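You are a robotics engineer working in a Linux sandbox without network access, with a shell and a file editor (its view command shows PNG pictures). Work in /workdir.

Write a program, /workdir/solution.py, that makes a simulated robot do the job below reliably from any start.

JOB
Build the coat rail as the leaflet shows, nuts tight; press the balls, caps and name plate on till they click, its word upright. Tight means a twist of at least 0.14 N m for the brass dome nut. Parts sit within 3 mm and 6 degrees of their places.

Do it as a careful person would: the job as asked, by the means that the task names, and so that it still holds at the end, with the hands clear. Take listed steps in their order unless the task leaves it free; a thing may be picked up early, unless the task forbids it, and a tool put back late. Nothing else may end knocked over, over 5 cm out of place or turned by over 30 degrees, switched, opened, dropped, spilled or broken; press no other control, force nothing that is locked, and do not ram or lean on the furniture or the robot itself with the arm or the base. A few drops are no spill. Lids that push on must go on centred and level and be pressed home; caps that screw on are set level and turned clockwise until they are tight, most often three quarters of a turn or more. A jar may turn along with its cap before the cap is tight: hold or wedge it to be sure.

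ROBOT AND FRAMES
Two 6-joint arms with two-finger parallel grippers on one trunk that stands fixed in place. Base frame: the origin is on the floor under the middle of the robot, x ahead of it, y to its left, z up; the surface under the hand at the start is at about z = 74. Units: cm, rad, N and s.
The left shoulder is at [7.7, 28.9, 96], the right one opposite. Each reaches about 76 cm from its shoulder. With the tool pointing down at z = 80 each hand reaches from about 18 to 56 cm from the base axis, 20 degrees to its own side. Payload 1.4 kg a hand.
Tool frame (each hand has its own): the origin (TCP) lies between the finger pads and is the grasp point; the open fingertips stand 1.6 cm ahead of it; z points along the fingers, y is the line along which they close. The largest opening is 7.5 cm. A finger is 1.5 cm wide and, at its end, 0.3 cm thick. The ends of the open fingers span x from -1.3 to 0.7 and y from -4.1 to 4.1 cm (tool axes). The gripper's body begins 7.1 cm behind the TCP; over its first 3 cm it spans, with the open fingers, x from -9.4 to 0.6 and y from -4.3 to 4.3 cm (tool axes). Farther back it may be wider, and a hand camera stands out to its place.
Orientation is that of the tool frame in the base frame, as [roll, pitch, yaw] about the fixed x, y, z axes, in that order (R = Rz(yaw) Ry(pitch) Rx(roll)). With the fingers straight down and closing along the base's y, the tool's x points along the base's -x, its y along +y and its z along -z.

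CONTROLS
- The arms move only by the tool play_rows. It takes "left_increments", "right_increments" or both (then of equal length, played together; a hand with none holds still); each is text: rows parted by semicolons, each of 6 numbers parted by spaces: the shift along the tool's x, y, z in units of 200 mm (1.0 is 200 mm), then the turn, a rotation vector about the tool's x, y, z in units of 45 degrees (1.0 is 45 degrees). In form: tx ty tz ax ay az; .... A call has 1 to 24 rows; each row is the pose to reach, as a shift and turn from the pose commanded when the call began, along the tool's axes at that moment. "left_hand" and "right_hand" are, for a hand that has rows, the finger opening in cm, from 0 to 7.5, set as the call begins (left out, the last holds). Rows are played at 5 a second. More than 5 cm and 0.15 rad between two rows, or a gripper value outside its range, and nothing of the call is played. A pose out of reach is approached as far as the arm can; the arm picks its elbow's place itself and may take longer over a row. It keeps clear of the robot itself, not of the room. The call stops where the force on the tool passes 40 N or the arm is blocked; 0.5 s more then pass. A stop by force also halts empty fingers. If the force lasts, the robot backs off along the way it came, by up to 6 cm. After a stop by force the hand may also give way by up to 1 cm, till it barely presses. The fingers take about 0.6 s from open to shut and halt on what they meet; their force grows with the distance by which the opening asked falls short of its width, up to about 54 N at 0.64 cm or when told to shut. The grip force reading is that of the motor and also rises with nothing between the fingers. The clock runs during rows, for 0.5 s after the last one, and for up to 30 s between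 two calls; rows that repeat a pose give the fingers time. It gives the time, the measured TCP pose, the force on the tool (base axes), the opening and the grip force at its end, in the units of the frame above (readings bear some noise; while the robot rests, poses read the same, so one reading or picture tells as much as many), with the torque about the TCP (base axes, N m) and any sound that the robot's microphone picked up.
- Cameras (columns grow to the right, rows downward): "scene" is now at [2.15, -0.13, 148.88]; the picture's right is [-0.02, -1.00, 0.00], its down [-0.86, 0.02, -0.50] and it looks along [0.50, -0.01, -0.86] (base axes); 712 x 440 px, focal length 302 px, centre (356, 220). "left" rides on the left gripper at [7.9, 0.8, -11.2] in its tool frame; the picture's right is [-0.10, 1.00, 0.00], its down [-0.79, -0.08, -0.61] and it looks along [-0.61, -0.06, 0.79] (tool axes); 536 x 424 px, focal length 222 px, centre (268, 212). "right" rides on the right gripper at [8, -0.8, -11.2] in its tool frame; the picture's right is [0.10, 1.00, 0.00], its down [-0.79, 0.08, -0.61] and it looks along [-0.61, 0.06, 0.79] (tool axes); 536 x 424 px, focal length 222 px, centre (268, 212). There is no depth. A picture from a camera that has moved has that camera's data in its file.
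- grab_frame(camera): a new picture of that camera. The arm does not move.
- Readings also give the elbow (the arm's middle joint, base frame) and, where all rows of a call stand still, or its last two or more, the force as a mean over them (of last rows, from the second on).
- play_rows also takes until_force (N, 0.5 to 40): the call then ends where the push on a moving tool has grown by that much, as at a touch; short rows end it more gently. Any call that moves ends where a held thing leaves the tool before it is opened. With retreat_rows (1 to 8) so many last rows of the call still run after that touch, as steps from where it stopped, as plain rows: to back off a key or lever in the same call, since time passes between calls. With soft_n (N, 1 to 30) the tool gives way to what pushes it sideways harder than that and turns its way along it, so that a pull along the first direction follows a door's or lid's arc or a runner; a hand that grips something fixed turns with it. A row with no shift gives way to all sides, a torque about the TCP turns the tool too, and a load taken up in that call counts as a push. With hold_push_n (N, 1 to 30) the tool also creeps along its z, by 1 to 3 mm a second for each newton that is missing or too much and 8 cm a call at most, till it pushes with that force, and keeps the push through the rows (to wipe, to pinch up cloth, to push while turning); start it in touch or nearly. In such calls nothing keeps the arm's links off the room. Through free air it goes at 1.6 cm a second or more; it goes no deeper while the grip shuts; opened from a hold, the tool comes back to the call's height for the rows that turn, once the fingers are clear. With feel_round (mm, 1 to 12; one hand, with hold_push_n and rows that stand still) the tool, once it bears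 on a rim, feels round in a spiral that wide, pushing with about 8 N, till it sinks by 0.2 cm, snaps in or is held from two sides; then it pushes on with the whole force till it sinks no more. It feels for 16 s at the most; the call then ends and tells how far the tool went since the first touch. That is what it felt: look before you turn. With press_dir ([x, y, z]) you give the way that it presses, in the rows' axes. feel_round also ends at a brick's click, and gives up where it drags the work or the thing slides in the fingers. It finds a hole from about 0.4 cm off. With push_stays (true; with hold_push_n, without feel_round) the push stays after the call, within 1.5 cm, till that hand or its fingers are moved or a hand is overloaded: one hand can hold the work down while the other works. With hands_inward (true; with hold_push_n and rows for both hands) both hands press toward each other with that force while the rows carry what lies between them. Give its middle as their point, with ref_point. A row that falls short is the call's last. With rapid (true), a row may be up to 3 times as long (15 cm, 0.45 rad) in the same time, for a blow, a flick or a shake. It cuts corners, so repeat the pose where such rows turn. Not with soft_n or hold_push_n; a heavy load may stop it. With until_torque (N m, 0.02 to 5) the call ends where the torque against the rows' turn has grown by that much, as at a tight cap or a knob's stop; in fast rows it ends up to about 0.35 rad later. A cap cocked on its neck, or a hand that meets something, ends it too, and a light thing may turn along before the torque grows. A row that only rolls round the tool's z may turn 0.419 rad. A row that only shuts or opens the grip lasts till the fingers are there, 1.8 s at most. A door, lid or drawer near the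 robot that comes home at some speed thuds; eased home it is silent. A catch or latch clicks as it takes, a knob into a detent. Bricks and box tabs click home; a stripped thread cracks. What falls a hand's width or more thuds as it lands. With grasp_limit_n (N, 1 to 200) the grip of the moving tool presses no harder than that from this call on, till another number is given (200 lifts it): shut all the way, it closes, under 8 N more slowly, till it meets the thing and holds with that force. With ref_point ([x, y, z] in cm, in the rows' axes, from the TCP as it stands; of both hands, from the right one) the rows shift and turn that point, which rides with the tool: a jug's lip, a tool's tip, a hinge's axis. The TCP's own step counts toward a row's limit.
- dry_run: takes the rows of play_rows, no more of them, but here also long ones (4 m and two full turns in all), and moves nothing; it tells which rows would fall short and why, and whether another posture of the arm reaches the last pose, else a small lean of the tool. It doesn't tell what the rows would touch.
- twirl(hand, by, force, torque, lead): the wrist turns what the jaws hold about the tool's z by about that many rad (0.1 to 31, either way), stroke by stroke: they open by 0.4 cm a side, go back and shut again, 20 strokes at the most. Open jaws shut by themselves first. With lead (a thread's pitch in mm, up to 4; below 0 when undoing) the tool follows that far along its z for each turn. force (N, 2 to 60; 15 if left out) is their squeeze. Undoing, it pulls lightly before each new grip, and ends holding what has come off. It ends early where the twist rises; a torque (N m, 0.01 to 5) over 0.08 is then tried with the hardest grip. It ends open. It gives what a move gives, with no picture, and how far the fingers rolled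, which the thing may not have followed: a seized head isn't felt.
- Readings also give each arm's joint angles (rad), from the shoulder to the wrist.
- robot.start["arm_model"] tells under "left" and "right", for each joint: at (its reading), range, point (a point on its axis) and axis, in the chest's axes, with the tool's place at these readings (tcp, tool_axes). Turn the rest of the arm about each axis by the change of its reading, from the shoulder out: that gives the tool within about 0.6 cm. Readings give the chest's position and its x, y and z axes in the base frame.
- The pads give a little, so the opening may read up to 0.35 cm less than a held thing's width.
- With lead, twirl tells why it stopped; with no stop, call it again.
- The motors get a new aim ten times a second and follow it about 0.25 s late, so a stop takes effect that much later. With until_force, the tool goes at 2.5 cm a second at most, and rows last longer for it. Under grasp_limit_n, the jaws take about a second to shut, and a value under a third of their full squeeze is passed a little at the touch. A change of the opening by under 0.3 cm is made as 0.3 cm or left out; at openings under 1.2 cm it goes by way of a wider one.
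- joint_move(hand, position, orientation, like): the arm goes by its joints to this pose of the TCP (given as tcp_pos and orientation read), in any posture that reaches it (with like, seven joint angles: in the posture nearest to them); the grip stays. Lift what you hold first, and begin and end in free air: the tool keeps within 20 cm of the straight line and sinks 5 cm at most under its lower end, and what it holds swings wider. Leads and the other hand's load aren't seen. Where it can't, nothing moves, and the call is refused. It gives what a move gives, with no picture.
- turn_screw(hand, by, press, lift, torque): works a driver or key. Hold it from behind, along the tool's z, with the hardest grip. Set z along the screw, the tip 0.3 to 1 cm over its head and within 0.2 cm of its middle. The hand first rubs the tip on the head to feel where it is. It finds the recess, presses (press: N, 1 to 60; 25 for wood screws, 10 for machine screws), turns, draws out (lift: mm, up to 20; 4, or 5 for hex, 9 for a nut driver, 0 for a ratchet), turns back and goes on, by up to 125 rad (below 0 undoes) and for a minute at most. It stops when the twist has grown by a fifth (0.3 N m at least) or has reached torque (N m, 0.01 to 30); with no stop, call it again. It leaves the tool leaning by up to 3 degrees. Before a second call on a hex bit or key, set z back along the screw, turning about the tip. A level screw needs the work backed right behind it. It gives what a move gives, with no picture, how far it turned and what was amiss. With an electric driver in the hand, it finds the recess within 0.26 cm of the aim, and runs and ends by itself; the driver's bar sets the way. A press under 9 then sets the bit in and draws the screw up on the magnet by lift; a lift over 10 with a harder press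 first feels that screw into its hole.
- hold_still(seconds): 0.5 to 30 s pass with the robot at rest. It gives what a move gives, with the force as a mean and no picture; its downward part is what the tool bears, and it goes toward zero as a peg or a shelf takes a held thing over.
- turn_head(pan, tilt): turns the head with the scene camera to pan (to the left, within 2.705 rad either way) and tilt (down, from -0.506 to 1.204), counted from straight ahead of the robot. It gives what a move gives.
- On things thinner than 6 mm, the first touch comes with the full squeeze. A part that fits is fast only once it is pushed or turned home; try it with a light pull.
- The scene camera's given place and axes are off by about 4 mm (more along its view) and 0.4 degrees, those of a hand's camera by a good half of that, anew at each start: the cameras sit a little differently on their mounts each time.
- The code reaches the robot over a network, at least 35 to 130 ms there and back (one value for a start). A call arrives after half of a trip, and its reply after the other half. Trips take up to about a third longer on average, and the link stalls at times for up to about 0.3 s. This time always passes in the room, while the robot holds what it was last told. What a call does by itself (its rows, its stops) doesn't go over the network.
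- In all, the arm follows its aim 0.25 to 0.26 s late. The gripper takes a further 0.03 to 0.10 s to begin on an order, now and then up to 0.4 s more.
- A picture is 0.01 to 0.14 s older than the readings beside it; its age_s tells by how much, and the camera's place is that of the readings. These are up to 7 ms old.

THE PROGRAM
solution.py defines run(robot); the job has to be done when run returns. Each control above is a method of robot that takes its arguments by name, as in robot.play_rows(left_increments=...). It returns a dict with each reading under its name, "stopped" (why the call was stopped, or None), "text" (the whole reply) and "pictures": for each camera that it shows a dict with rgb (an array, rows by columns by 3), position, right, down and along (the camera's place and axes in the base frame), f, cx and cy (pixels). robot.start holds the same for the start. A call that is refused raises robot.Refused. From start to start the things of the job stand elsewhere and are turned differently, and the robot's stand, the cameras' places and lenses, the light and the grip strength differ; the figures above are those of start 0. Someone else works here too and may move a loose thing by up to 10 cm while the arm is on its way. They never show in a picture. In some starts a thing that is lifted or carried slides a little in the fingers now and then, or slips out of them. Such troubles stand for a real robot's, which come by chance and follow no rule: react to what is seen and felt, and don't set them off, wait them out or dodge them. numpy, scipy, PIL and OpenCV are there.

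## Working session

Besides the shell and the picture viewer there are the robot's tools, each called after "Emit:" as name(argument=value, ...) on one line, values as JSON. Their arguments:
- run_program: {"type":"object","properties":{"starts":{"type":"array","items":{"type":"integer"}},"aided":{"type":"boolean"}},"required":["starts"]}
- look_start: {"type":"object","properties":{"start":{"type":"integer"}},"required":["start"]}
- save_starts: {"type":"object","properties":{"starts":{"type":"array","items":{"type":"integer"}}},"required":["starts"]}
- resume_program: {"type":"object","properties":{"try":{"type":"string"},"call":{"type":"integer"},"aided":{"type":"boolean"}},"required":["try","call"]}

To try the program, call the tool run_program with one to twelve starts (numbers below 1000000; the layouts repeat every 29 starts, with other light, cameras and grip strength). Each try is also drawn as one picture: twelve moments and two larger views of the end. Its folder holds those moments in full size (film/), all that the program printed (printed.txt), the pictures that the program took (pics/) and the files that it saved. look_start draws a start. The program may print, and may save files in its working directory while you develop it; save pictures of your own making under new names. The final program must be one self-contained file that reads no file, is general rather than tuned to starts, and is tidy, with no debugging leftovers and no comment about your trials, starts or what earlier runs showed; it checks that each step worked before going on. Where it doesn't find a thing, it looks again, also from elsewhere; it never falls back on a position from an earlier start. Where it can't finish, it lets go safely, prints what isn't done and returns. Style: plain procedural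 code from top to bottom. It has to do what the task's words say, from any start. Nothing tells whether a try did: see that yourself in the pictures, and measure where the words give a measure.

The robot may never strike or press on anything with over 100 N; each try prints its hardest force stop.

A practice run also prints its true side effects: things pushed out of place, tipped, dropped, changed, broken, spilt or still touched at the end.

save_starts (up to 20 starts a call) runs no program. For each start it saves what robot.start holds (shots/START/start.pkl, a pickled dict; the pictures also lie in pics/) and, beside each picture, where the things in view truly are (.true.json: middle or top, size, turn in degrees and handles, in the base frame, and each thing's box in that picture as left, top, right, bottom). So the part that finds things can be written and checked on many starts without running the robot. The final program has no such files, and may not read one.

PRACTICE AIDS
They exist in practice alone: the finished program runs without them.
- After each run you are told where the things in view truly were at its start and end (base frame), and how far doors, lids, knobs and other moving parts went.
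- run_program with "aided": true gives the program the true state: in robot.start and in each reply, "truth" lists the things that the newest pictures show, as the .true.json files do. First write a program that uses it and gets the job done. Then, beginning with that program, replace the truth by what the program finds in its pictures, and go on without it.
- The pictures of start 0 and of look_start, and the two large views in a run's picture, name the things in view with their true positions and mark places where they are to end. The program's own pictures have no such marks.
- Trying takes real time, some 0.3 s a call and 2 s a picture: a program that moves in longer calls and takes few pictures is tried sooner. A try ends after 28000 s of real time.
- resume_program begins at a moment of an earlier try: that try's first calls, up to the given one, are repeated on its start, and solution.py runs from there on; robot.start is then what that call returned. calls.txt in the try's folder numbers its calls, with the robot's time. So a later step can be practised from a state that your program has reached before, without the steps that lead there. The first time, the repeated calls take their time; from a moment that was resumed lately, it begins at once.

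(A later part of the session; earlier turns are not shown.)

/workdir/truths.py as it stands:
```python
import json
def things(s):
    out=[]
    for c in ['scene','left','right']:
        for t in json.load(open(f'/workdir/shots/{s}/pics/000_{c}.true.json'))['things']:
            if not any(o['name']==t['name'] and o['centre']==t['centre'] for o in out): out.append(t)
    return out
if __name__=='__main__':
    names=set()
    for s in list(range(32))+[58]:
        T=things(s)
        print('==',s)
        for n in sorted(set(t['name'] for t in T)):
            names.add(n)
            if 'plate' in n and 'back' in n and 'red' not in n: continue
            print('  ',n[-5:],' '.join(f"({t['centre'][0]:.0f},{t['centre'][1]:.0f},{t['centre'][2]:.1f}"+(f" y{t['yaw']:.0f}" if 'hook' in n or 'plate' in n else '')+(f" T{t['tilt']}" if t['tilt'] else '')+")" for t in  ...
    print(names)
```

```bash
cd /workdir/dev; cat m1_base.py m1b_shapes.py m2_vision.py
```

```text
"""Builds the coat rail: back plates, hooks, nuts, balls, caps and name plate.

The arms' readings are off by millimetres and degrees, so the program first
calibrates both arms from their own cameras.  Every part is then found with
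the head camera, measured with a hand camera just before it is taken, turned
upright on the table where need be, fitted by feel and checked by sight.
Lengths are in cm, angles in rad, forces in N.
"""
from types import SimpleNamespace

import cv2
import numpy as np
from scipy import sparse
from scipy.optimize import least_squares, minimize
from scipy.spatial.transform import Rotation

cv2.setNumThreads(1)

# Everything that the program knows about the robot and the table.
W = SimpleNamespace()

TABLE = 74.0
UP = np.array([0.0, 0.0, 1.0])
SIDE = {"left": 1, "right": -1}


class Trouble(Exception):
    """A step did not work."""


# ---------------------------------------------------------------- geometry

def rot(axis, angle):
    """Rotation matrices about a coordinate axis."""
    angle = np.asarray(angle, float)
    i, j = (axis + 1) % 3, (axis + 2) % 3
    m = np.zeros(angle.shape + (3, 3))
    m[..., axis, axis] = 1
    m[..., i, i] = m[..., j, j] = np.cos(angle)
    m[..., j, i] = np.sin(angle)
    m[..., i, j] = -m[..., j, i]
    return m


def turn(vector):
    return Rotation.from_rotvec(vector).as_matrix()


def turn_of(matrix):
    return Rotation.from_matrix(matrix).as_rotvec()


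def pose(position=(0, 0, 0), axes=np.eye(3)):
    """4 x 4 poses from positions and axes (either may be a stack)."""
    position, axes = np.asarray(position, float), np.asarray(axes, float)
    t = np.zeros(np.broadcast_shapes(position.shape[:-1], axes.shape[:-2]) + (4, 4))
    t[..., :3, :3], t[..., :3, 3], t[..., 3, 3] = axes, position, 1
    return t


def inverse(t):
    axes = np.swapaxes(t[..., :3, :3], -1, -2)
    return pose(-(axes @ t[..., :3, 3:])[..., 0], axes)


def apply(t, points):
    """Points of a pose's own frame, in the outer frame."""
    points = np.asarray(points, float)
    if points.ndim == 1:
        return t[..., :3, :3] @ points + t[..., :3, 3]
    return points @ np.swapaxes(t[..., :3, :3], -1, -2) + t[..., None, :3, 3]


def shifted(t, by):
    """A pose moved along the base axes."""
    return pose(t[..., :3, 3] + by, t[..., :3, :3])


def unit(v):
    return v / (np.linalg.norm(v, axis=-1, keepdims=True) + 1e-12)


def wrap(angle):
    return (angle + np.pi) % (2 * np.pi) - np.pi


def yaw_of(t):
    return np.arctan2(t[..., 1, 0], t[..., 0, 0])


def pointing(yaw, pitch=0.0, lean=0.0):
    """Tool axes: fingers down, facing yaw, pitched that way and leant sideways."""
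    return rot(2, yaw) @ rot(1, -np.asarray(pitch)) @ rot(0, lean) @ np.diag([-1.0, 1, -1])


# -------------------------------------------------------------- kinematics
# Joints: azimuth, shoulder, elbow, wrist pitch, wrist lean, wrist roll.

UPPER_ARM, FOREARM, WRIST, HAND = 26.4, np.array([-6, 0, 24.5]), 7.4, np.array([4.4, 0, 16.63])
LOWEST = np.array([-2.4, -0.7, 0.4, -1.5, -1.2, -2.0])
HIGHEST = np.array([2.4, 1.9, 2.7, 1.5, 1.2, 2.0])
# Where a hand's camera sits in the tool frame, before calibration.
MOUNT = {"left": pose([7.95, 0.78, -11.21], turn([-0.4965, -0.548, 1.6012])),
         "right": pose([7.95, -0.78, -11.21], turn([-0.533, -0.4838, 1.415]))}


def arm_base(hand):
    return np.array([6.0, 30.0 * SIDE[hand], 96.0])


def forward(hand, q):
    axes = rot(2, q[..., 0])
    p = arm_base(hand) + axes @ [2.0, 0, 0]
    for joint, link in ((1, UPPER_ARM * UP), (2, FOREARM), (3, WRIST * UP)):
        axes = axes @ rot(1, q[..., joint])
        p = p + axes @ link
    axes = axes @ rot(0, q[..., 4]) @ rot(2, q[..., 5])
    return pose(p + axes @ HAND, axes)


def backward(hand, t):
    """Joint angles for tool poses; the elbow reads 0 where they are out of reach."""
    w = apply(t, -HAND) - arm_base(hand)
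    azimuth = np.arctan2(w[..., 1], w[..., 0])
    m = rot(2, -azimuth) @ t[..., :3, :3]
    pitch = np.arctan2(m[..., 0, 2], m[..., 2, 2]) % (2 * np.pi)
    x = np.hypot(w[..., 0], w[..., 1]) - 2 - WRIST * np.sin(pitch)
    z = w[..., 2] - WRIST * np.cos(pitch)
    fore = np.linalg.norm(FOREARM)
    cosine = (x * x + z * z - UPPER_ARM ** 2 - fore ** 2) / (2 * UPPER_ARM * fore)
    bend = np.arccos(np.clip(cosine, -1, 1))
    shoulder = np.arctan2(x, z) - np.arctan2(fore * np.sin(bend), UPPER_ARM + fore * np.cos(bend))
    elbow = bend + np.arctan2(-FOREARM[0], FOREARM[2])
    return np.stack([azimuth, shoulder, np.where(cosine < 1, elbow, 0), pitch - shoulder - elbow,
                     -np.arcsin(np.clip(m[..., 1, 2], -1, 1)),
                     np.arctan2(m[..., 1, 0], m[..., 1, 1])], -1)


def sag(q):
    """How far the links hang beyond their motors under their own weight."""
    upper, fore, wrist = np.moveaxis(np.cumsum(q[..., 1:4], -1), -1, 0)
    ahead = (rot(1, wrist) @ rot(0, q[..., 4]))[..., 2]
    load4 = 0.73 * np.sin(wrist) + 0.71 * ahead[..., 0]
    load3 = load4 + 4.57 * np.sin(fore) - 1.12 * np.cos(fore)
    load = np.stack([0 * upper, load3 + 7.75 * np.sin(upper), load3, load4,
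                     -0.71 * ahead[..., 1] * np.cos(wrist), 0 * upper], -1)
    return np.radians(load * [0, 0.04, 0.06, 0.36, 0.7, 0]
                      + np.tanh(20 * load) * [0, 0.18, 0.08, 0.105, 0.055, 0])


def true_pose(hand, q, errors=None):
    """The tool's true pose at these motor angles.

    An arm's errors are 6 joint offsets, the shift of its base, and the shift
    and turn of its camera."""
    errors = W.errors[hand] if errors is None else errors
    return shifted(forward(hand, q + errors[:6] + sag(q)), errors[6:9])


def mount(hand, errors=None):
    errors = W.errors[hand] if errors is None else errors
    return shifted(MOUNT[hand] @ pose(axes=turn(errors[12:15])), errors[9:12])


def motors_for(hand, t):
    q = backward(hand, shifted(t, -W.errors[hand][6:9])) - W.errors[hand][:6]
    return q - sag(q)


def joint_room(q):
    """The least distance of the joints from their ends; below 0 is out of reach."""
    return np.minimum(q - LOWEST, HIGHEST - q).min(-1)


def read_pose(hand):
    axes = Rotation.from_euler("xyz", W.reply[hand + "_orientation"]).as_matrix()
    return pose(W.reply[hand + "_tcp_pos"], axes)


def motors(hand):
    return backward(hand, read_pose(hand))


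def tool(hand):
    return true_pose(hand, motors(hand))


def force(hand):
    return np.array(W.reply[hand + "_contact_force"], float)


def gap(hand):
    return W.reply[hand + "_finger_gap"]


# ------------------------------------------------------------------ motion

def steps_between(poses):
    """Shift and turn from each pose of a path to the next."""
    shift = np.linalg.norm(np.diff(poses[:, :3, 3], axis=0), axis=1)
    return shift, Rotation.from_matrix((inverse(poses[:-1]) @ poses[1:])[:, :3, :3]).magnitude()


def line(start, end, step=1.0, swing=0.1):
    """Poses on the straight way from one to the other, without the first."""
    shift, spin = end[:3, 3] - start[:3, 3], turn_of(end[:3, :3] @ start[:3, :3].T)
    n = int(max(np.linalg.norm(shift) / step, np.linalg.norm(spin) / swing) + 0.999) or 1
    part = np.arange(1, n + 1)[:, None] / n
    return pose(start[:3, 3] + part * shift, turn(part * spin) @ start[:3, :3])


def play(hand, path, opening=None, free=True, **options):
    """Plays true tool poses as rows.  Returns whether all of them were played.

    W.aim holds the pose that the motors were last told.  After a move through
    free air it is drawn toward the reading, so that repeating a pose closes in
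    on it."""
    rows = forward(hand, motors_for(hand, np.asarray(path)))
    shift, spin = steps_between(np.concatenate([W.aim[hand][None], rows]))
    if shift.max() > 4.8 or spin.max() > 0.145:
        ends = zip([W.aim[hand]] + list(rows), rows)
        rows = np.concatenate([line(a, b, 4.8, 0.145) for a, b in ends])
    if opening is not None:
        options[hand + "_hand"] = float(np.clip(opening, 0, 7.5))
    for first in range(0, len(rows), 24):
        batch = rows[first:first + 24]
        local = inverse(W.aim[hand]) @ batch
        numbers = np.c_[local[:, :3, 3] / 20, turn_of(local[:, :3, :3]) / (np.pi / 4)]
        options[hand + "_increments"] = ";".join(" ".join("%.5f" % x for x in row) for row in numbers)
        W.reply = W.robot.play_rows(**options)
        options.pop(hand + "_hand", None)
        if W.reply["stopped"] or "out of reach" in W.reply["text"]:
            W.aim[hand] = read_pose(hand)
            return False
        W.aim[hand] = batch[-1]
    if free:
        reading = read_pose(hand)
        spin = turn_of(reading[:3, :3] @ W.aim[hand][:3, :3].T)
        W.aim[hand] = pose((W.aim[hand][:3, 3] + reading[:3, 3]) / 2, turn(spin / 2) @ W.aim[hand][:3, :3])
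    return True


def aimed(hand):
    """The true pose that the hand was last sent to."""
    return true_pose(hand, backward(hand, W.aim[hand]))


def settle(hand, target, within=0.06, point=(0, 0, 0), tries=6):
    """Repeats a pose in free air till a point of the tool rests that near its place."""
    for _ in range(tries):
        if np.linalg.norm((apply(tool(hand), point) - apply(target, point)) * [1, 1, 0.6]) < within:
            break
        play(hand, [target])


def swing(hand, q0, q1, step=4.0):
    """True poses along a straight way in the joints, no lower than its ends."""
    fine = true_pose(hand, np.linspace(q0, q1, 40))
    shift, spin = steps_between(fine)
    n = int(39 * max(shift.max() / step, spin.max() / 0.135)) + 1
    path = true_pose(hand, np.linspace(q0, q1, n + 1))
    path[:, 2, 3] = np.maximum(path[:, 2, 3], min(path[0, 2, 3], path[-1, 2, 3]))
    return path[1:]


def parking(hand):
    """A pose that leaves the head's view free.  A wall stands close on the right."""
    yaw = 1.5 if hand == "left" else -0.45
    return pose(arm_base(hand) + rot(2, yaw) @ [22, 0, 2], pointing(yaw, 0.1))


def begin(robot):
    W.robot, W.reply = robot, robot.start
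    W.errors = {hand: np.zeros(15) for hand in SIDE}
    W.aim = {hand: read_pose(hand) for hand in SIDE}


# ------------------------------------------------------------------ shapes
# A shape is a list of convex pieces, each given by its corners.

def lathe(profile, at=(0, 0, 0), n=20):
    """A round piece from its (radius, height) profile."""
    around = np.linspace(0, 2 * np.pi, n, endpoint=False)
    return np.array([(r * np.cos(a), r * np.sin(a), z) for r, z in profile for a in around]) + at


def slab(half_x, half_y, low, high, radius=0.0, at=(0, 0, 0)):
    """A box whose upright edges are rounded."""
    corner = lathe([(radius, low), (radius, high)], n=16 if radius else 1)
    return np.concatenate([corner + [sx * (half_x - radius), sy * (half_y - radius), 0]
                           for sx in (1, -1) for sy in (1, -1)]) + at


def tube(spine, radius):
    """Pieces of a round rod that bends in the xz plane."""
    spine = np.asarray(spine, float)
    along = np.gradient(spine, axis=0)
    rings = [lathe([(radius, 0)], n=12) @ rot(1, np.arctan2(d[0], d[2])).T + p for p, d in zip(spine, along)]
    return [np.r_[a, b] for a, b in zip(rings, rings[1:])]


# A finger, level by level from its tip: z, least x, thickness.  Its other edge runs along FINGER_EDGE.
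FINGER = np.array([[1.6, -0.9, 0.2], [1.2, -1.3, 0.27], [0, -2.2, 0.5], [-1.2, -3.2, 0.9], [-2.6, -4.5, 1.5],
                   [-3.8, -6.0, 2.2], [-4.8, -8.0, 2.8], [-5.5, -9.4, 3.3], [-7.0, -9.4, 3.3]])
FINGER_EDGE = 0.7


def finger_shape(opening):
    levels = [np.array([(x, opening / 2 + y, z) for x in (least, FINGER_EDGE) for y in (0, thick)])
              for z, least, thick in FINGER]
    return [np.r_[a, b] * [1, side, 1] for a, b in zip(levels, levels[1:]) for side in (1, -1)]


# Every part's frame has its origin on the underside, and in the finished rail
# the rail's axes: x away from the robot, y along the rail, z up.
HOOK_TIP = np.array([-4.28, 0, 6.0])
HOOK_SPINE = [(-4.05, 0, 0.58), (-4.85, 0, 0.58), (-5.46, 0, 0.85), (-6.04, 0, 1.6), (-6.23, 0, 2.5),
              (-6.0, 0, 3.4), (-5.38, 0, 4.1), (-4.58, 0, 4.8), (-4.28, 0, 5.45)]
HOOK_PIN = lathe([(0.25, 0), (0.25, 0.75)], HOOK_TIP)
SHAPES = {
    "plate": [slab(3.88, 1.68, 0, 0.4, 0.65)],
    "hook": [slab(3.24, 0.9, 0, 0.43, 0.55, (-1.75, 0, 0)), *tube(HOOK_SPINE, 0.46),
             lathe([(0.46, -0.6), (0.6, -0.15), (0.6, 0)], HOOK_TIP)],
    "nut": [lathe([(1.06, 0), (1.06, 1.07), (0.84, 1.4), (0.27, 1.7)])],
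    "ball": [lathe([(0.62, 0), (1.1, 0.43), (1.1, 1.35), (0.9, 1.72), (0.45, 2.0)])],
    "cap": [lathe([(1.03, 0), (1.03, 0.88), (0.78, 1.15)])],
    "name": [slab(1.3, 2.77, 0, 1.0)]}
ROUND = ("nut", "ball", "cap")
MIDDLE = {kind: (np.concatenate(shape).min(0) + np.concatenate(shape).max(0)) / 2 for kind, shape in SHAPES.items()}
# The ways in which a part lies still, the upright one first.
RESTS = {"plate": [np.eye(3)],
         "hook": [np.eye(3), rot(0, 1.65), rot(0, -1.65)],
         "name": [np.eye(3), rot(1, np.pi), rot(1, np.pi / 2), rot(1, -np.pi / 2)],
         **{kind: [np.eye(3), rot(1, np.pi / 2), rot(1, -np.pi / 2), rot(1, np.pi)] for kind in ROUND}}

# The rail's frame lies in the middle of its top.
RAIL_TOP, STATIONS, STUD_X, PIN_X, SCREWS = 76.4, (14.5, 6.5, -6.5, -14.5), 1.7, -0.7, (19.25, -19.25)
STUD = lathe([(0.26, 0), (0.26, 1.45), (0.18, 1.55)])
PIN = lathe([(0.23, 0), (0.23, 0.95), (0.15, 1.05)])
SCREW = lathe([(0.5, 0), (0.5, 0.46)])
CLIP = slab(0.45, 1.96, 0, 0.38)
# Half sizes of the rail's jig, the plates' rack and the caps' peg board.
JIG, RACK, BOARD = (6.7, 23.0), (4.0, 14.7), (10.65, 8.05)
# The leaflet leans back from its lower edge.
SHEET = np.array([[0, 21, 0], [0, -21, 0], [14.85, -21, 25.7], [14.85, 21, 25.7]])


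# ---------------------------------------------------------------- pictures

GRIPPER_OUTLINE = np.array([[90, 424], [78, 285], [190, 166], [350, 166], [480, 295], [460, 424]])


def grab(camera):
    """A new picture with its camera's true pose."""
    picture = W.robot.grab_frame(camera=camera)["pictures"][camera]
    view = SimpleNamespace(camera=camera, rgb=picture["rgb"], f=picture["f"],
                           centre=np.array([picture["cx"], picture["cy"]]) - 0.5)
    if camera == "scene":
        axes = Rotation.from_matrix(np.c_[picture["right"], picture["down"], picture["along"]])
        view.given = pose(picture["position"], axes.as_matrix())
        view.pose = pose(view.given[:3, 3] + W.head_error[:3], turn(W.head_error[3:]) @ view.given[:3, :3])
    else:
        view.q, view.gap = motors(camera), gap(camera)
        view.tool = true_pose(camera, view.q)
        view.pose = view.tool @ mount(camera)
    return view


def project(view, points):
    """Pixel places of points; those behind the camera land far outside."""
    local = (np.asarray(points, float) - view.pose[:3, 3]) @ view.pose[:3, :3]
    depth = local[..., 2:]
    return np.where(depth > 1, local[..., :2] / np.maximum(depth, 1) * view.f + view.centre, -999.0)


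def rays(view, pixels):
    flat = (np.asarray(pixels, float) - view.centre) / view.f
    return unit(flat @ view.pose[:3, :2].T + view.pose[:3, 2])


def at_height(view, pixels, z):
    """Where the rays of these pixels meet a level plane."""
    ray, origin = rays(view, pixels), view.pose[:3, 3]
    return origin + ray * ((z - origin[2]) / np.minimum(ray[..., 2], -1e-3))[..., None]


def sample(image, pixels, method=cv2.INTER_LINEAR):
    """The image's values at these pixel places, 0 outside it."""
    pixels = np.asarray(pixels, np.float32)
    if not pixels.size:
        return np.zeros(pixels.shape[:-1] + image.shape[2:], image.dtype)
    values = cv2.remap(image, pixels.reshape(-1, pixels.shape[-2], 2), None, method)
    return values.reshape(pixels.shape[:-1] + image.shape[2:])


def level_grid(frame, half_x, half_y, step):
    """Points of a frame's xy plane, with x along the rows and y along the columns."""
    x, y = np.meshgrid(np.arange(-half_x, half_x + step / 2, step),
                       np.arange(-half_y, half_y + step / 2, step), indexing="ij")
    return frame[:3, 3] + x[..., None] * frame[:3, 0] + y[..., None] * frame[:3, 1]


def unhidden(view):
    """Mask of the pixels that the hand's own gripper cannot cover."""
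    mask = np.ones(view.rgb.shape[:2], np.uint8)
    if view.camera != "scene":
        cv2.fillPoly(mask, [GRIPPER_OUTLINE], 0)
    return mask
```

```bash
cd /workdir/dev; cat m3_calib.py m4_colour.py m5_fit.py
```

```text
# ------------------------------------------------------------- calibration

def table_features(view, sift):
    """Features of a picture, found where it is redrawn as if seen from above."""
    origin = view.pose[:3, 3]
    if view.camera == "scene":
        grid = level_grid(pose([W.bench[0], W.bench[1] - 8, TABLE + 1]), 25, 42, 0.1)
    else:
        ahead = unit(view.pose[:3, 2] * [1, 1, 0])
        grid = level_grid(pose(np.r_[origin[:2] + 8 * ahead[:2], TABLE + 1]), 26, 26, 0.1)
    pixels = project(view, grid)
    flat = sample(cv2.cvtColor(view.rgb, cv2.COLOR_RGB2GRAY), pixels, cv2.INTER_CUBIC)
    steep = np.linalg.norm((grid - origin)[..., :2], axis=-1) < 1.9 * (origin[2] - TABLE)
    mask = cv2.erode(sample(unhidden(view), pixels, cv2.INTER_NEAREST) * steep, np.ones((9, 9), np.uint8))
    found = {k.pt: k for k in sift.detect(flat, mask) if 2.2 < k.size < 20}
    found = sorted(found.values(), key=lambda k: -k.response)[:600]
    if len(found) < 10:
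        return None
    for k in found:
        k.angle = 0
    found, marks = sift.compute(flat, found)
    places = grid[0, 0] + np.array([(k.pt[1], k.pt[0], 0) for k in found]) * 0.1
    return SimpleNamespace(places=places, flat=(project(view, places) - view.centre) / view.f,
                           marks=np.sqrt(marks / (marks.sum(1, keepdims=True) + 1)))


def feature_tracks(features):
    """Groups of (picture, feature) that show one and the same spot."""
    parent = {}

    def root(key):
        while parent.setdefault(key, key) != key:
            key = parent[key]
        return key

    for i, a in enumerate(features):
        for j, b in enumerate(features[:i]):
            if a is None or b is None:
                continue
            likeness = a.marks @ b.marks.T
            for axis in (0, 1):
                likeness *= np.abs(a.places[:, None, axis] - b.places[:, axis]) < 5
            mine, theirs = np.arange(len(likeness)), likeness.argmax(1)
            best = likeness[mine, theirs]
            good = (likeness.argmax(0)[theirs] == mine) & (best > 0.9)
            likeness[mine, theirs] = 0
            good &= 1 - best < 0.6 * (1 - likeness.max(1))
            if good.sum() < 12:
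                continue
            mine, theirs = mine[good], theirs[good]
            _, fits = cv2.findEssentialMat(a.flat[mine], b.flat[theirs], np.eye(3), cv2.USAC_FAST, 0.99, 0.004, 200)
            if fits is not None and fits.sum() >= 10:
                for m, t in zip(mine[fits[:, 0] > 0], theirs[fits[:, 0] > 0]):
                    parent[root((i, m))] = root((j, t))
    groups = {}
    for key in list(parent):
        groups.setdefault(root(key), []).append(key)
    return [g for g in groups.values() if 3 <= len(g) == len({i for i, _ in g})]


def camera_poses(views, x):
    """The cameras' poses for the unknowns x: both arms' errors, then six for each picture."""
    own = x[30:].reshape(-1, 6)
    poses = np.zeros((len(views), 4, 4))
    for hand, errors in zip(SIDE, x[:30].reshape(2, 15)):
        mine = [i for i, v in enumerate(views) if v.camera == hand]
        q = np.array([views[i].q for i in mine]) + own[mine]
        poses[mine] = true_pose(hand, q, errors) @ mount(hand, errors)
    poses[0] = pose(views[0].given[:3, 3] + own[0, :3], turn(own[0, 3:]) @ views[0].given[:3, :3])
    return poses


def pose_slopes(views, x):
    """How every camera shifts and turns with each unknown."""
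    poses, n = camera_poses(views, x), len(views)
    slopes = np.zeros((n, 6, len(x)))
    for j in range(36):
        which = np.full(n, j) if j < 30 else np.arange(j, len(x), 6)
        nudged = x.copy()
        nudged[which] += 1e-5
        moved = camera_poses(views, nudged)
        spin = turn_of(moved[:, :3, :3] @ np.swapaxes(poses[:, :3, :3], 1, 2))
        slopes[np.arange(n), :, which] = np.c_[moved[:, :3, 3] - poses[:, :3, 3], spin] / 1e-5
    return poses, slopes.reshape(6 * n, -1)


def adjust_bundle(views):
    """Finds the errors of the arms and the head from pictures of the table.

    The first picture is the head's.  Returns whether both hands' pictures agree well."""
    sift = cv2.SIFT_create(contrastThreshold=0.008, edgeThreshold=8)
    features = [table_features(view, sift) for view in views]
    tracks = feature_tracks(features)
    if len(tracks) < 60:
        return False
    shot = np.array([i for track in tracks for i, _ in track])
    spot = np.array([k for k, track in enumerate(tracks) for _ in track])
    seen = np.array([features[i].flat[m] for track in tracks for i, m in track])
    points = np.array([np.mean([features[i].places[m] for i, m in track], 0) for track in tracks])
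    bare = bare_table(views[0], points)
    focal = np.array([v.f for v in views])[shot, None]
    n = 6 * len(views)
    arm = [0.01, 0.01, 0.01, 0.06, 0.06, 0.06] + [1.2] * 3 + [0.22] * 3 + [0.003] * 3
    play_in_gears = [0.0012, 0.0006, 0.0006, 0.0009, 0.001, 0.001]
    stiffness = np.array(arm * 2 + [0.4] * 3 + [0.007] * 3 + play_in_gears * (len(views) - 1)) ** -2.0
    x = np.r_[W.errors["left"], W.errors["right"], W.head_error, np.zeros(n - 6)]
    rows = np.repeat(np.arange(2 * len(shot)), 9)
    columns = np.repeat(np.c_[shot[:, None] * 6 + np.arange(6), n + spot[:, None] * 3 + np.arange(3)], 2, 0)
    for step in range(24):
        poses, slopes = pose_slopes(views, x)
        reach = points[spot] - poses[shot, :3, 3]
        local = np.einsum("nji,nj->ni", poses[shot, :3, :3], reach)
        flat = local[:, :2] / local[:, 2:]
        miss = (flat - seen) * focal
        size = np.linalg.norm(miss, axis=1)
        weight = (1 + (size / max(0.4, 20 * 0.6 ** step)) ** 2) ** -0.5 / 0.3
        by_point = np.concatenate([np.broadcast_to(np.eye(2), (len(shot), 2, 2)), -flat[..., None]], 2)
        by_point = (by_point * (focal / local[:, 2:])[..., None]) @ np.swapaxes(poses[shot, :3, :3], 1, 2)
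        blocks = np.concatenate([-by_point, np.cross(by_point, reach[:, None]), by_point], 2)
        jacobian = sparse.csr_matrix(((blocks * weight[:, None, None]).ravel(), (rows, columns.ravel())))
        # Spots of the bare table are held to its plane, the others only loosely.
        off = points * UP - TABLE * UP
        hold = np.full(points.shape, 1e-2)
        hold[:, 2] = np.where(bare, 1 / (0.1 ** 2 + 4 * off[:, 2] ** 2), 0.05)
        normal = (jacobian.T @ jacobian + sparse.diags(np.r_[np.zeros(n), hold.ravel()])).tocsr()
        pull = jacobian.T @ (miss * weight[:, None]).ravel() + np.r_[np.zeros(n), (hold * off).ravel()]
        cross, inner = normal[:n, n:], normal[n:, n:].tobsr((3, 3))
        inner.data = np.linalg.inv(inner.data)
        reduced = (normal[:n, :n] - cross @ inner @ cross.T).toarray()
        change = -np.linalg.solve(slopes.T @ reduced @ slopes + np.diag(stiffness),
                                  slopes.T @ (pull[:n] - cross @ (inner @ pull[n:])) + stiffness * x)
        x = x + change
        points = points - (inner @ (pull[n:] + cross.T @ (slopes @ change))).reshape(-1, 3)
    W.errors = dict(zip(SIDE, x[:30].reshape(2, 15)))
    W.head_error = x[30:36]
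    for view, t in zip(views, camera_poses(views, x)):
        view.pose = t
    counts = np.bincount(shot[size < 1], minlength=len(views))
    note("bundle", len(tracks), bare.sum(), counts, np.median(size), x[:15], x[15:30], x[30:36])
    return all(sum(c >= 15 for v, c in zip(views, counts) if v.camera == hand) >= 9 for hand in SIDE)


# ----------------------------------------------------------------- colours

PLATES = ("red", "yellow", "green", "blue")


def ramp(x, low, high):
    return np.clip((x - low) / (high - low), 0, 1)


def table_colour(view):
    """The picture's colour of the grey table top."""
    centre = [48, 10, TABLE] if view.camera == "scene" else view.pose[:3, 3] * [1, 1, 0] + [5, 0, TABLE]
    pixels = project(view, level_grid(pose(centre), 20, 45, 0.7))
    seen = sample(unhidden(view), pixels, cv2.INTER_NEAREST) > 0
    rgb = sample(view.rgb, pixels)[seen].astype(float)
    top = rgb.max(1)
    return np.median(rgb[(top - rgb.min(1) < 0.22 * top) & (top > 65) & (top < 175)], 0)


def balanced(view):
    """The picture with white as neutral and the table's brightness as 1."""
    return (view.rgb / (table_colour(view) * [1.075, 1.03, 1])).astype(np.float32)


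def likeness(kind, rgb):
    """How well balanced colours suit a material, from 0 to 1."""
    hue, strength, value = np.moveaxis(cv2.cvtColor(rgb.reshape(1, -1, 3), cv2.COLOR_RGB2HSV).reshape(rgb.shape), -1, 0)
    if kind == "table":
        return ramp(strength, 0.2, 0.14) * ramp(np.abs(value - 1), 0.35, 0.25) * ramp(rgb[..., 2] - rgb[..., 0], 0, 0.03)
    if kind in ("ball", "name"):
        return ramp(strength, 0.2, 0.1) * ramp(value, 1.15, 1.4)
    if kind == "steel":
        return ramp(strength, 0.3, 0.18) * ramp(value, 0.3, 0.5)
    if kind == "hook":
        return ramp(value, 0.7, 0.35) * ramp(strength * value, 0.2, 0.12)
    middle, width, least = {"wood": (31, 6, 0.12), "nut": (44, 10, 0.2), "cap": (18, 9, 0.3), "red": (0, 12, 0.25),
                            "yellow": (44, 8, 0.25), "green": (126, 40, 0.2), "blue": (217, 25, 0.3)}[kind]
    return ramp(np.abs((hue - middle + 180) % 360 - 180), width + 1.5, width - 1.5) * ramp(strength, least, least + 0.1)


# -------------------------------------------------------- fitting outlines

def contour(view, shape, t, spacing=2.0):
    """Spots on a shape's outline: its own points there, their pixels and the outward normals."""
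    points, normals, edges = [shape[0][:0]], [np.zeros((0, 2))], []
    for piece in shape:
        pixels = project(view, apply(t, piece[:, :3]))
        if pixels.min() < -300 or pixels.max() > 1000:
            continue
        order = cv2.convexHull(pixels.astype(np.float32), returnPoints=False)[:, 0]
        order = np.r_[order, order[0]]
        sides = np.diff(pixels[order], axis=0)
        ends = np.r_[0, np.cumsum(np.hypot(*sides.T) + 1e-9)]
        at = np.arange(0.5, ends[-1] / spacing) * spacing
        k = np.searchsorted(ends, at) - 1
        share = ((at - ends[k]) / (ends[k + 1] - ends[k]))[:, None]
        outward = unit(sides @ [[0, -1], [1, 0]])
        points.append(piece[order[k]] * (1 - share) + piece[order[k + 1]] * share)
        normals.append(outward[k])
        edges.append((outward, (outward * pixels[order[:-1]]).sum(1)))
    points, normals = np.concatenate(points), np.concatenate(normals)
    pixels = project(view, apply(t, points[:, :3]))
    keep = sample(view.free, pixels, cv2.INTER_NEAREST) > 0
    for outward, limit in edges if len(edges) > 1 else []:
        keep &= ((pixels + 0.7 * normals) @ outward.T - limit).max(1) > 0
    return points[keep], pixels[keep], normals[keep]


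def paint(view, shape, t, margin=0):
    """Mask of the pixels that a shape covers."""
    mask = np.zeros(view.rgb.shape[:2], np.uint8)
    for piece in shape:
        pixels = project(view, apply(t, piece))
        if pixels.min() > -900:
            cv2.fillConvexPoly(mask, cv2.convexHull(np.round(pixels).astype(np.int32)), 1)
    return cv2.dilate(mask, np.ones((2 * margin + 1,) * 2, np.uint8))


def prepare(view):
    """Adds the balanced colours, and the mask of what the fingers leave free."""
    view.colours = balanced(view)
    view.free = np.pad(np.ones(np.subtract(view.rgb.shape[:2], 6), np.uint8), 3)
    if view.camera != "scene":
        view.free &= 1 - paint(view, finger_shape(view.gap), view.tool, 3)
    return view


def edge_scores(view, material, pixels, normals, reach):
    """How much each offset along the normals looks like the material's border, from 0 to 1."""
    n = int(2 * reach)
    colours = sample(view.colours, pixels[:, None] + np.arange(-n - 6, n + 7)[:, None] / 2 * normals[:, None])
    tones = colours @ np.array([[0.3, 1.2, -1.5], [0.4, 0, 3], [0.3, -1.2, -1.5]], np.float32)
    step = np.linalg.norm(tones[:, 8:-4] - tones[:, 4:-8], axis=-1)
    step = (step / (0.1 + cv2.dilate(step, np.ones((1, 9))))) ** 2
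    like = cv2.blur(likeness(material, colours), (3, 1))
    inside, outside = like[:, 2:-10], like[:, 10:-2]
    return np.arange(-n, n + 1) / 2, step * np.clip(0.25 + 0.75 * inside - 0.5 * outside, 0, 1).astype(np.float32)


def fit(views, models, t, spread, reaches=(6, 3, 2.5), axes=np.eye(3), slack=0.002):
    """Moves a pose till its models' outlines lie on the pictures' edges.

    models lists (material, shape); spread is how far the pose may be off along
    and about the axes.  The first joint's backlash lets each picture be off by
    the angle slack.  Returns the pose and how well it fits in each picture."""
    middle = apply(t, np.concatenate([piece for _, shape in models for piece in shape]).mean(0))
    stiffness = np.r_[spread, np.full(len(views), slack + 1e-6)] ** -2.0
    x = np.zeros(len(stiffness))

    def moved(swivel=0.0, pivot=np.zeros(3)):
        own = pose(middle + axes @ x[:3], turn(axes @ x[3:6])) @ shifted(t, -middle)
        return pose(pivot, rot(2, -swivel)) @ shifted(own, -pivot)

    for reach in reaches:
        slopes, scores, owners = [], [], []
        for i, view in enumerate(views):
            pivot = arm_base(view.camera) if view.camera in SIDE else np.zeros(3)
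            now = moved(x[6 + i], pivot)
            for material, shape in models:
                points, pixels, normals = contour(view, shape, now)
                if len(points):
                    points = apply(now, points)
                    depth = (points - view.pose[:3, 3]) @ view.pose[:3, 2]
                    slope = np.c_[normals * view.f, -((pixels - view.centre) * normals).sum(1)]
                    slope = slope @ view.pose[:3, :3].T / depth[:, None]
                    swivel = np.outer(np.cross(slope, points - pivot)[:, 2], np.eye(len(views))[i])
                    slopes.append(np.c_[slope @ axes, np.cross(points - middle, slope) @ axes, swivel])
                    offsets, score = edge_scores(view, material, pixels, normals, reach)
                    scores.append(score)
                    owners += [i] * len(score)
        if not slopes:
            return t, np.zeros(len(views))
        slopes, scores, change = np.concatenate(slopes), np.concatenate(scores), 0 * x
        for blur in np.geomspace(reach / 2, max(reach / 6, 0.7), 10):
            weights = scores * np.exp(-0.5 * ((offsets - (slopes @ change)[:, None]) / blur) ** 2) / blur
            change = np.linalg.solve(slopes.T * weights.sum(1) @ slopes + np.diag(stiffness),
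                                     slopes.T @ (weights @ offsets) - stiffness * x)
        x = x + change
    found = sample(scores, np.c_[2 * (slopes @ change - offsets[0]), np.arange(len(scores))])
    return moved(), np.bincount(owners, found, len(views)) / (np.bincount(owners, minlength=len(views)) + 5)
```

```bash
cd /workdir/dev; cat m6_scene.py d_head.py dv.py e3.py build.sh
```

```text
# ---------------------------------------------------- the table's fixtures

def box_kernel(half, yaw, step, rim=1.0):
    """Weights that give the mean over a turned rectangle, less that over a rim round it."""
    n = int((np.hypot(*half) + 1.5 * rim) / step)
    out = (np.abs(np.moveaxis(np.mgrid[-n:n + 1, -n:n + 1], 0, -1) * step @ rot(2, yaw)[:2, :2]) - half).max(-1)
    inside = ramp(out, step / 2, -step / 2)
    around = ramp(out, rim + step / 2, rim - step / 2) - inside
    return (inside / inside.sum() - 0.6 * around / around.sum()).astype(np.float32)


def find_rectangle(image, grid, half, yaws):
    """The pose of the rectangle that an image on a level grid shows best."""
    best = (0.4, None)
    for yaw in np.radians(yaws):
        scores = cv2.filter2D(image.astype(np.float32), -1, box_kernel(half, yaw, grid[1, 0, 0] - grid[0, 0, 0]))
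        if scores.max() > best[0]:
            best = scores.max(), pose(grid.reshape(-1, 3)[scores.argmax()], rot(2, yaw))
    if best[1] is None:
        raise Trouble("the rail, the rack or the peg board is not to be seen")
    return best[1]


def within(points, frame, half):
    """Whether points lie over a rectangle."""
    return (np.abs(apply(inverse(frame), points)[..., :2]) < half).all(-1)


def on_table(points, margin=0.0):
    return within(points, W.edge @ pose([42, 0, 0]), (42 - margin, 100))


def find_table_edge(view):
    """The frame of the table's front edge: x points into the table."""
    best = (-1, None)
    table = likeness("table", view.colours)
    for yaw in np.radians(np.arange(-12, 12.1, 0.5)):
        grid = level_grid(pose([26, 10, TABLE], rot(2, yaw)), 14, 55, 0.4)
        share = sample(table, project(view, grid)).mean(1)
        rise = share[5:] - share[:-5]
        if rise.max() > best[0]:
            best = rise.max(), pose(grid[rise.argmax() + 2].mean(0), rot(2, yaw))
    return best[1]


def find_leaflet(view):
    """The frame of the leaflet's lower edge."""
    paper = cv2.blur(likeness("name", view.colours) * np.minimum(view.colours[..., 1], 2), (3, 3))
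    places = level_grid(shifted(W.rail @ pose([24, 0, 0]), (TABLE - RAIL_TOP) * UP), 14, 20, 1.0).reshape(-1, 3)
    share = np.linspace(0.03, 0.97, 25)[:, None, None]
    border = (SHEET * share + np.roll(SHEET, 1, 0) * (1 - share)).reshape(-1, 3) - SHEET.mean(0)
    best = (-1, None)
    for axes in rot(2, np.radians(np.arange(-35, 36, 2))):
        inner, outer = (sample(paper, project(view, places[:, None] + (border * k + SHEET.mean(0)) @ axes.T))
                        for k in (0.955, 1.045))
        scores = (inner - outer).mean(1)
        if scores.max() > best[0]:
            best = scores.max(), pose(places[scores.argmax()], axes)
    return fit([view], [("name", [SHEET])], best[1], [1, 1, 0.1, 0.003, 0.02, 0.05], slack=0)[0]


def read_leaflet(view):
    """The plates' colours in the order in which step 2 sets them on the rail, from the left."""
    across, up = np.meshgrid(np.linspace(0.35, 0.65, 90), np.linspace(0.67, 0.79, 30))
    points = SHEET[0] + across[..., None] * (SHEET[1] - SHEET[0]) + up[..., None] * (SHEET[3] - SHEET[0])
    colours = sample(view.colours, project(view, apply(W.leaflet, points)))
    place = {}
    for colour in PLATES:
        like = cv2.GaussianBlur(likeness(colour, colours) * np.ptp(colours, axis=2), (0, 0), 2)
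        if like.max() < 0.1:
            raise Trouble("the leaflet cannot be read")
        place[colour] = like.max(0).argmax()
    return sorted(place, key=place.get)


def find_fixtures(view):
    W.edge = find_table_edge(view)
    grid = level_grid(pose([50, 15, 75.2]), 38, 70, 0.4)
    colours = sample(view.colours, project(view, grid))
    wood = likeness("wood", colours) * on_table(grid, 1)
    W.rail = find_rectangle(wood, grid, JIG, np.arange(-20, 21, 1.5))
    wood *= ~within(grid, W.rail, np.add(JIG, 0.6))
    W.board = find_rectangle(wood, grid, BOARD, np.arange(-90, 90, 3))
    plates = np.max([likeness(colour, colours) for colour in PLATES], 0)
    wood = np.maximum(wood, plates) * ~within(grid, W.board, np.add(BOARD, 0.6)) * (grid[..., 0] < W.rail[0, 3])
    W.rack = find_rectangle(wood * on_table(grid, 1), grid, RACK, np.arange(-30, 31, 1.5))
    for name, half, top, low in (("rail", JIG, RAIL_TOP, 74.6), ("board", BOARD, 74.9, 74.9), ("rack", RACK, 74.6, 74.6)):
        t = shifted(getattr(W, name), (top - 75.2) * UP)
        model = [("wood", [slab(*half, TABLE - top, low - top)])]
        setattr(W, name, fit([view], model, t, [0.5, 0.5, 1e-3, 1e-4, 1e-4, 0.03], (3, 2), slack=0)[0])
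    W.leaflet = find_leaflet(view)


def bare_height(view, points):
    """The height of the table, rail or peg board about these points, if the head sees nothing else there."""
    heights = np.full(len(points), np.nan)
    for material, top, where in (("table", TABLE, on_table(points, 1)), ("wood", 74.9, within(points, W.board, (10, 7.5))),
                                 ("wood", RAIL_TOP, within(points, W.rail, (4.2, 20.3)))):
        bare = cv2.erode((likeness(material, cv2.blur(view.colours, (3, 3))) > 0.5).astype(np.uint8), np.ones((7, 7)))
        heights[where & (sample(bare, project(view, points), cv2.INTER_NEAREST) > 0)] = top
    return heights


# ------------------------------------------------------------- loose parts

def material(part):
    return part.colour or part.kind


def floor_under(kind, point):
    """The height of what a part at this place most likely rests on."""
    for frame, half, top in ((W.rail, (5, 21), RAIL_TOP), (W.rail, JIG, 74.6),
                             (W.board, BOARD, 75.7 if kind == "cap" else 74.9),
                             (W.rack, RACK, 75.5 if kind == "plate" else 74.6)):
        if within(point, frame, half):
            return top
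    return TABLE


def resting(kind, axes, place):
    """The pose of a part that is turned so, with its middle over a place and its lowest point at that height."""
    lowest = (np.concatenate(SHAPES[kind]) @ axes[..., 2, :, None]).min((-2, -1))
    return pose(place - axes @ MIDDLE[kind] * [1, 1, 0] - lowest[..., None] * UP, axes)


def match(view, like, kind, t, span):
    """The pose, shifted across the view by up to span, whose outline best parts a material from the rest."""
    middle = apply(t, MIDDLE[kind])
    scale = view.f / max((middle - view.pose[:3, 3]) @ view.pose[:3, 2], 1)
    _, pixels, normals = contour(view, SHAPES[kind], t, max(0.35 * scale, 1.5))
    if len(pixels) < 8:
        return 0, t
    step = max(0.12 if span < 1.5 else 0.25, 0.6 / scale)
    places = level_grid(pose(middle), span, span, step).reshape(-1, 3)
    pixels = pixels + (project(view, places) - project(view, middle))[:, None]
    depth = max(0.25 * scale, 1.1) * normals
    scores = (sample(like, pixels - depth) - 0.8 * sample(like, pixels + depth)).mean(1)
    return scores.max(), shifted(t, places[scores.argmax()] - middle)


def search(view, like, kind, pixel, span):
    """The score and pose of the resting part that best suits a picture near a pixel."""
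    best = (0, None)
    floor = floor_under(kind, at_height(view, pixel, TABLE + 1.5))
    yaws = np.radians([0] if kind in ROUND else np.arange(0, 360 if kind == "hook" else 180, 12))
    for rest in RESTS[kind][:3 if kind == "hook" else 1]:
        if best[0] < 0.7:
            rise = apply(resting(kind, rest, np.zeros(3)), MIDDLE[kind])[2]
            place = at_height(view, pixel, floor + rise) - rise * UP
            for yaw in yaws:
                score, t = match(view, like, kind, resting(kind, rot(2, yaw) @ rest, place), span)
                best = (score, t) if score > best[0] else best
    return best


def likeness_map(view, name):
    """Where a picture shows a material, leaving out the leaflet and what is off the table or already fitted."""
    like = likeness(name, view.colours)
    if name in ("ball", "name"):
        shade = cv2.blur(cv2.erode(view.colours[..., 1], np.ones((3, 3))), (31, 31))
        like *= ramp(view.colours[..., 1] / (shade + 1e-3), 1.05, 1.25)
    if name == "name":
        size = int(0.9 * view.f / (view.pose[2, 3] - TABLE)) | 1
        like = cv2.morphologyEx(like, cv2.MORPH_CLOSE, cv2.getStructuringElement(cv2.MORPH_ELLIPSE, (size, size)))
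    ground = at_height(view, np.dstack(np.indices(like.shape)[::-1]), TABLE)
    like *= view.free * on_table(ground, 0.7) * (1 - paint(view, [SHEET], W.leaflet, 2))
    for part in W.fitted:
        if material(part) == name or (name, material(part)) in (("nut", "yellow"), ("cap", "red"), ("ball", "name")):
            like *= 1 - paint(view, SHAPES[part.kind], part.pose, 2)
    return like.astype(np.float32)


def find_all(view, kind, colour, taken):
    """The parts of a kind that a picture shows, the surest first; taken masks what other parts explain."""
    like = likeness_map(view, colour or kind) * (1 - taken)
    scale = view.f / (view.pose[2, 3] - TABLE) * 0.8
    seeds, parts = cv2.GaussianBlur(like, (0, 0), scale * (0.5 if kind in ROUND else 1.1)), []
    for _ in range(14):
        pixel = np.array(np.unravel_index(seeds.argmax(), seeds.shape)[::-1])
        if seeds.max() < (0.2 if kind == "hook" else 0.35):
            break
        score, t = search(view, like, kind, pixel, 1.0 if kind in ROUND else 3.0)
        cv2.circle(seeds, pixel, int(scale * (1.3 if kind in ROUND else 2.5)), 0, -1)
        if score > 0.35:
            parts.append(SimpleNamespace(kind=kind, colour=colour, pose=t, score=score))
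            free = 1 - paint(view, SHAPES[kind], t)
            like, seeds = like * free, seeds * cv2.erode(free, np.ones((3, 3)))
    return sorted(parts, key=lambda part: -part.score)


COUNTS = {"plate": 1, "name": 1, "hook": 4, "ball": 4, "nut": 4, "cap": 2}


def find_parts(view):
    """The loose parts that a picture shows."""
    parts, taken = [], np.zeros(view.free.shape, np.uint8)
    for kind, count in COUNTS.items():
        for colour in PLATES if kind == "plate" else [None]:
            missing = count - sum(material(part) == (colour or kind) for part in W.fitted)
            found = find_all(view, kind, colour, taken)[:missing] if missing else []
            parts += found
            for part in found:
                if material(part) in ("yellow", "name"):
                    taken |= paint(view, SHAPES[kind], part.pose, 1)
    return parts


import pickle, time, os, sys, traceback
np.set_printoptions(precision=3, suppress=True, linewidth=200)
D = SimpleNamespace(calls=0, log=None, views=[], t0=time.time())


def note(*a):
    if D.log is None:
        D.log = open("log.txt", "a") if "/runs/" in os.getcwd() else sys.stdout
    clock = W.reply["clock"] if hasattr(W, "reply") else 0
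    print("[%d %.0f]" % (D.calls, clock), *[("%.3f" % x if isinstance(x, float) else x) for x in a], file=D.log, flush=True)


class _Proxy:
    def __init__(self, robot):
        self._r, self.start, self.Refused = robot, robot.start, robot.Refused

    def __getattr__(self, name):
        f = getattr(self._r, name)

        def call(**k):
            r = f(**k)
            D.calls += 1
            ex = [l for l in r["text"].split("\n") if not l.startswith(("clock", "left_", "right_", "chest", "head pan", "left joints allow", "right joints allow", "taken", "hardest press", "stops so far"))]
            if ex and name != "grab_frame":
                note("   >>", name, {a: b for a, b in k.items() if "increments" not in a}, ex)
            if r.get("truth"):
                D.truth = r["truth"]
            return r
        return call


_grab = grab


def grab(camera):
    v = _grab(camera)
    v.n = len(D.views)
    v.tag = getattr(D, "tag", "")
    v.truth = getattr(D, "truth", None)
    D.views.append({k: x for k, x in vars(v).items() if k != "rgb"})
    return v


def checkpoint(name):
    os.makedirs("ck", exist_ok=True)
    state = {k: x for k, x in vars(W).items() if k not in ("robot", "reply")}
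    state["reply"] = {k: x for k, x in W.reply.items() if k != "pictures"}
    pickle.dump(state, open("ck/%d.pkl" % D.calls, "wb"))
    note("CHECKPOINT", name, "call", D.calls, "cpu %.0f real %.0f" % (time.process_time(), time.time() - D.t0))


def restore(robot, run, call):
    vars(W).update(pickle.load(open("/workdir/runs/%s/ck/%d.pkl" % (run, call), "rb")))
    W.robot = robot
    D.calls = call


def harness(robot, main):
    try:
        main(_Proxy(robot))
    except Exception:
        note(traceback.format_exc())
        print("CRASH", traceback.format_exc()[-300:])
    finally:
        pickle.dump(D.views, open("views.pkl", "wb"))
        note("END cpu %.0f real %.0f" % (time.process_time(), time.time() - D.t0))


def load_views(run, which=None):
    import glob
    meta = pickle.load(open("/workdir/runs/%s/views.pkl" % run, "rb"))
    files = [f for f in sorted(glob.glob("/workdir/runs/%s/pics/*.png" % run), key=lambda f: int(os.path.basename(f).split("_")[0])) if not os.path.basename(f).startswith("000")]
    files = files[len(files) - len(meta):]
    out = []
    for i, (m, f) in enumerate(zip(meta, files)):
        if which is None or i in which:
            v = SimpleNamespace(**m)
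            v.rgb, v.file = cv2.imread(f)[:, :, ::-1].copy(), f
            out.append(v)
    return out


def load_state(run, call=None):
    calls = sorted(int(f[:-4]) for f in os.listdir("/workdir/runs/%s/ck" % run))
    vars(W).update(pickle.load(open("/workdir/runs/%s/ck/%d.pkl" % (run, calls[0] if call is None else calls[call] if call < 0 else call), "rb")))
from lib import *
def rect(v,T,ax,ay,rx,ry,sc=30,gam=.6,off=(0,0,0),grid=1):
    """picture redrawn on a plane of frame T; ax -> columns, ay -> rows (vectors in T)"""
    a,b=np.meshgrid(np.arange(rx[0],rx[1],1/sc),np.arange(ry[0],ry[1],1/sc))
    P=apply(T,(a[...,None]*np.array(ax,float)+b[...,None]*np.array(ay,float)+off).reshape(-1,3)).reshape(a.shape+(3,))
    im=(255*(sample(v.rgb,project(v,P),cv2.INTER_CUBIC)/255.)**gam).astype('u1').copy()
    o=im.copy()
    if grid:
      for x in np.arange(np.ceil(rx[0]),rx[1],grid):
        c=int(round((x-rx[0])*sc)); cv2.line(o,(c,0),(c,im.shape[0]),(255,0,0) if x==0 else (0,255,255),1)
        cv2.putText(im,'%g'%x,(c+1,10),0,.33,(255,0,0),1)
      for y in np.arange(np.ceil(ry[0]),ry[1],grid):
        c=int(round((y-ry[0])*sc)); cv2.line(o,(0,c),(im.shape[1],c),(255,0,0) if y==0 else (0,255,255),1)
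        cv2.putText(im,'%g'%y,(1,c-1),0,.33,(255,0,0),1)
    return cv2.addWeighted(im,.75,o,.25,0)
def save(name,ims,cols):
    H=max(i.shape[0] for i in ims); Wd=max(i.shape[1] for i in ims); rows=(len(ims)+cols-1)//cols
    M=np.zeros((rows*H,cols*Wd,3),'u1')
    for k,i in enumerate(ims): M[k//cols*H:k//cols*H+i.shape[0],k%cols*Wd:k%cols*Wd+i.shape[1]]=i if i.ndim==3 else i[...,None]
    cv2.imwrite('/workdir/v/%s.png'%name,M[:,:,::-1])
def sview(pic):
    v=SimpleNamespace(camera='scene',rgb=pic['rgb'],f=pic['f'],centre=np.array([pic['cx'],pic['cy']])-.5)
    v.given=v.pose=pose(pic['position'],Rotation.from_matrix(np.c_[pic['right'],pic['down'],pic['along']]).as_matrix()); return v
from importlib.machinery import SourceFileLoader
things=SourceFileLoader('t','/workdir/truths.py').load_module().things
def old_views(run):
    out=[]
    for e in pickle.load(open('/workdir/runs/%s/log.pkl'%run,'rb')):
        v=sview(e['pic']); v.camera=e['cam']; v.tag=e.get('tag')
        if v.camera!='scene':
            W.reply=e['read']; v.q=motors(v.camera); v.gap=gap(v.camera); v.tool=true_pose(v.camera,v.q); v.pose=v.tool@mount(v.camera)
        out.append(v)
    return out
def crop(v,c,half=2.2,n=200,gam=.8,grid=0):
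    d=unit(np.array(c)-v.pose[:3,3]); r=unit(np.cross(d,UP)); dn=np.cross(d,r)
    return rect(v,pose(c,np.c_[r,dn,d]),[1,0,0],[0,1,0],(-half,half),(-half,half),sc=n/2/half,gam=gam,grid=grid)
COL=dict(plate=(255,255,255),hook=(255,0,255),nut=(255,0,0),ball=(0,0,255),cap=(0,255,0),name=(255,128,0))
def draw(v,parts,sc=3,box=None,fix=True):
    im=cv2.resize(v.rgb,None,fx=sc,fy=sc,interpolation=cv2.INTER_CUBIC); allp=[]
    L=[(SHAPES[p.kind],p.pose,COL[p.kind],'%.2f'%getattr(p,'score',0)) for p in parts]
    if fix: L+=[([slab(*JIG,-2.4,-1.8)],W.rail,(0,255,255),''),([slab(*RACK,-.6,0)],W.rack,(0,255,255),''),([slab(*BOARD,-.9,0)],W.board,(0,255,255),''),([SHEET],W.leaflet,(0,255,255),'')]
    for sh,t,c,txt in L:
        px=contour(v,sh,t,1)[1]
        for p in px: cv2.circle(im,tuple(np.round((p+.5)*sc-.5).astype(int)),0,c,1)
        if len(px):
            cv2.putText(im,txt,tuple((px.max(0)*sc).astype(int)),0,.35,c,1); allp.append(px)
    allp=np.concatenate(allp); lo=np.maximum(allp.min(0)-12,0)*sc; hi=(allp.max(0)+12)*sc
    return im[int(lo[1]):int(hi[1]),int(lo[0]):int(hi[0])]


def calibration_tour(hand, rng):
    looks = []
    spots = [(-12, 8), (-12, -6), (-3, 12), (-3, 0), (-4, -12)] if hand == "left" else [(-12, -8), (-4, -14), (-8, -22), (-3, -34), (-10, -12)]
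    for k, roll in enumerate(np.linspace(-1.7, 1.7, 14)):
        spot = np.r_[W.bench[:2] + spots[k % 5], TABLE + 1]
        n = 400
        facing = np.arctan2(*(spot - arm_base(hand))[1::-1])
        axes = pointing(facing, rng.uniform(-0.3, 0.7, n), rng.uniform(-0.35, 0.35, n)) @ rot(2, roll)
        camera = pose(axes=axes) @ MOUNT[hand]
        ray = unit(camera[:, :3, 2] - 0.5 * camera[:, :3, 1])
        t = pose(spot + rng.normal(size=(n, 3)) * [3, 3, 0] - ray * rng.uniform(21, 30, (n, 1)) - camera[:, :3, 3], axes)
        q = motors_for(hand, t)
        ok = (joint_room(q) > 0.08) & (t[:, 2, 3] > 85) & (t[:, 0, 3] < W.bench[0] + 1) & (ray[:, 2] < -0.8)
        if ok.any():
            looks.append(q[ok.argmax()])
    return looks


def main(robot):
    begin(robot)
    W.head_error = np.zeros(6)
    for hand in SIDE:
        play(hand, swing(hand, motors(hand), motors_for(hand, parking(hand))))
    W.reply = robot.turn_head(pan=0.25, tilt=1.0)
    robot.hold_still(seconds=0.5)
    views = [grab("scene")]
    g = level_grid(pose([38, 15, 75.9]), 20, 30, 0.25)
    im = sample(balanced(views[0]), project(views[0], g))
    red = (im[..., 0] > 2.3 * im[..., 1]) & (im[..., 0] > 1)
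    n, lab, st, ce = cv2.connectedComponentsWithStats(red.astype("u1"))
    W.bench = g[lab == 1 + st[1:, 4].argmax()].mean(0) + [13, -3, 0]
    note("bench", W.bench)
    rng = np.random.default_rng(0)
    for hand in SIDE:
        for q in calibration_tour(hand, rng):
            path = swing(hand, motors(hand), q)
            play(hand, np.r_[path, path[-1:]])
            views.append(grab(hand))
        play(hand, swing(hand, motors(hand), motors_for(hand, parking(hand))))
    note(adjust_bundle(views))
    for v in views:
        D.views[v.n]["pose"] = v.pose
    checkpoint("calibrated")


def run(robot):
    harness(robot, main)
#!/bin/bash
# build.sh main.py : dev build with harness
cd /workdir/dev; cat m[0-9]*.py d_head.py $1 > /workdir/solution.py; cat m[0-9]*.py d_head.py > lib.py
```

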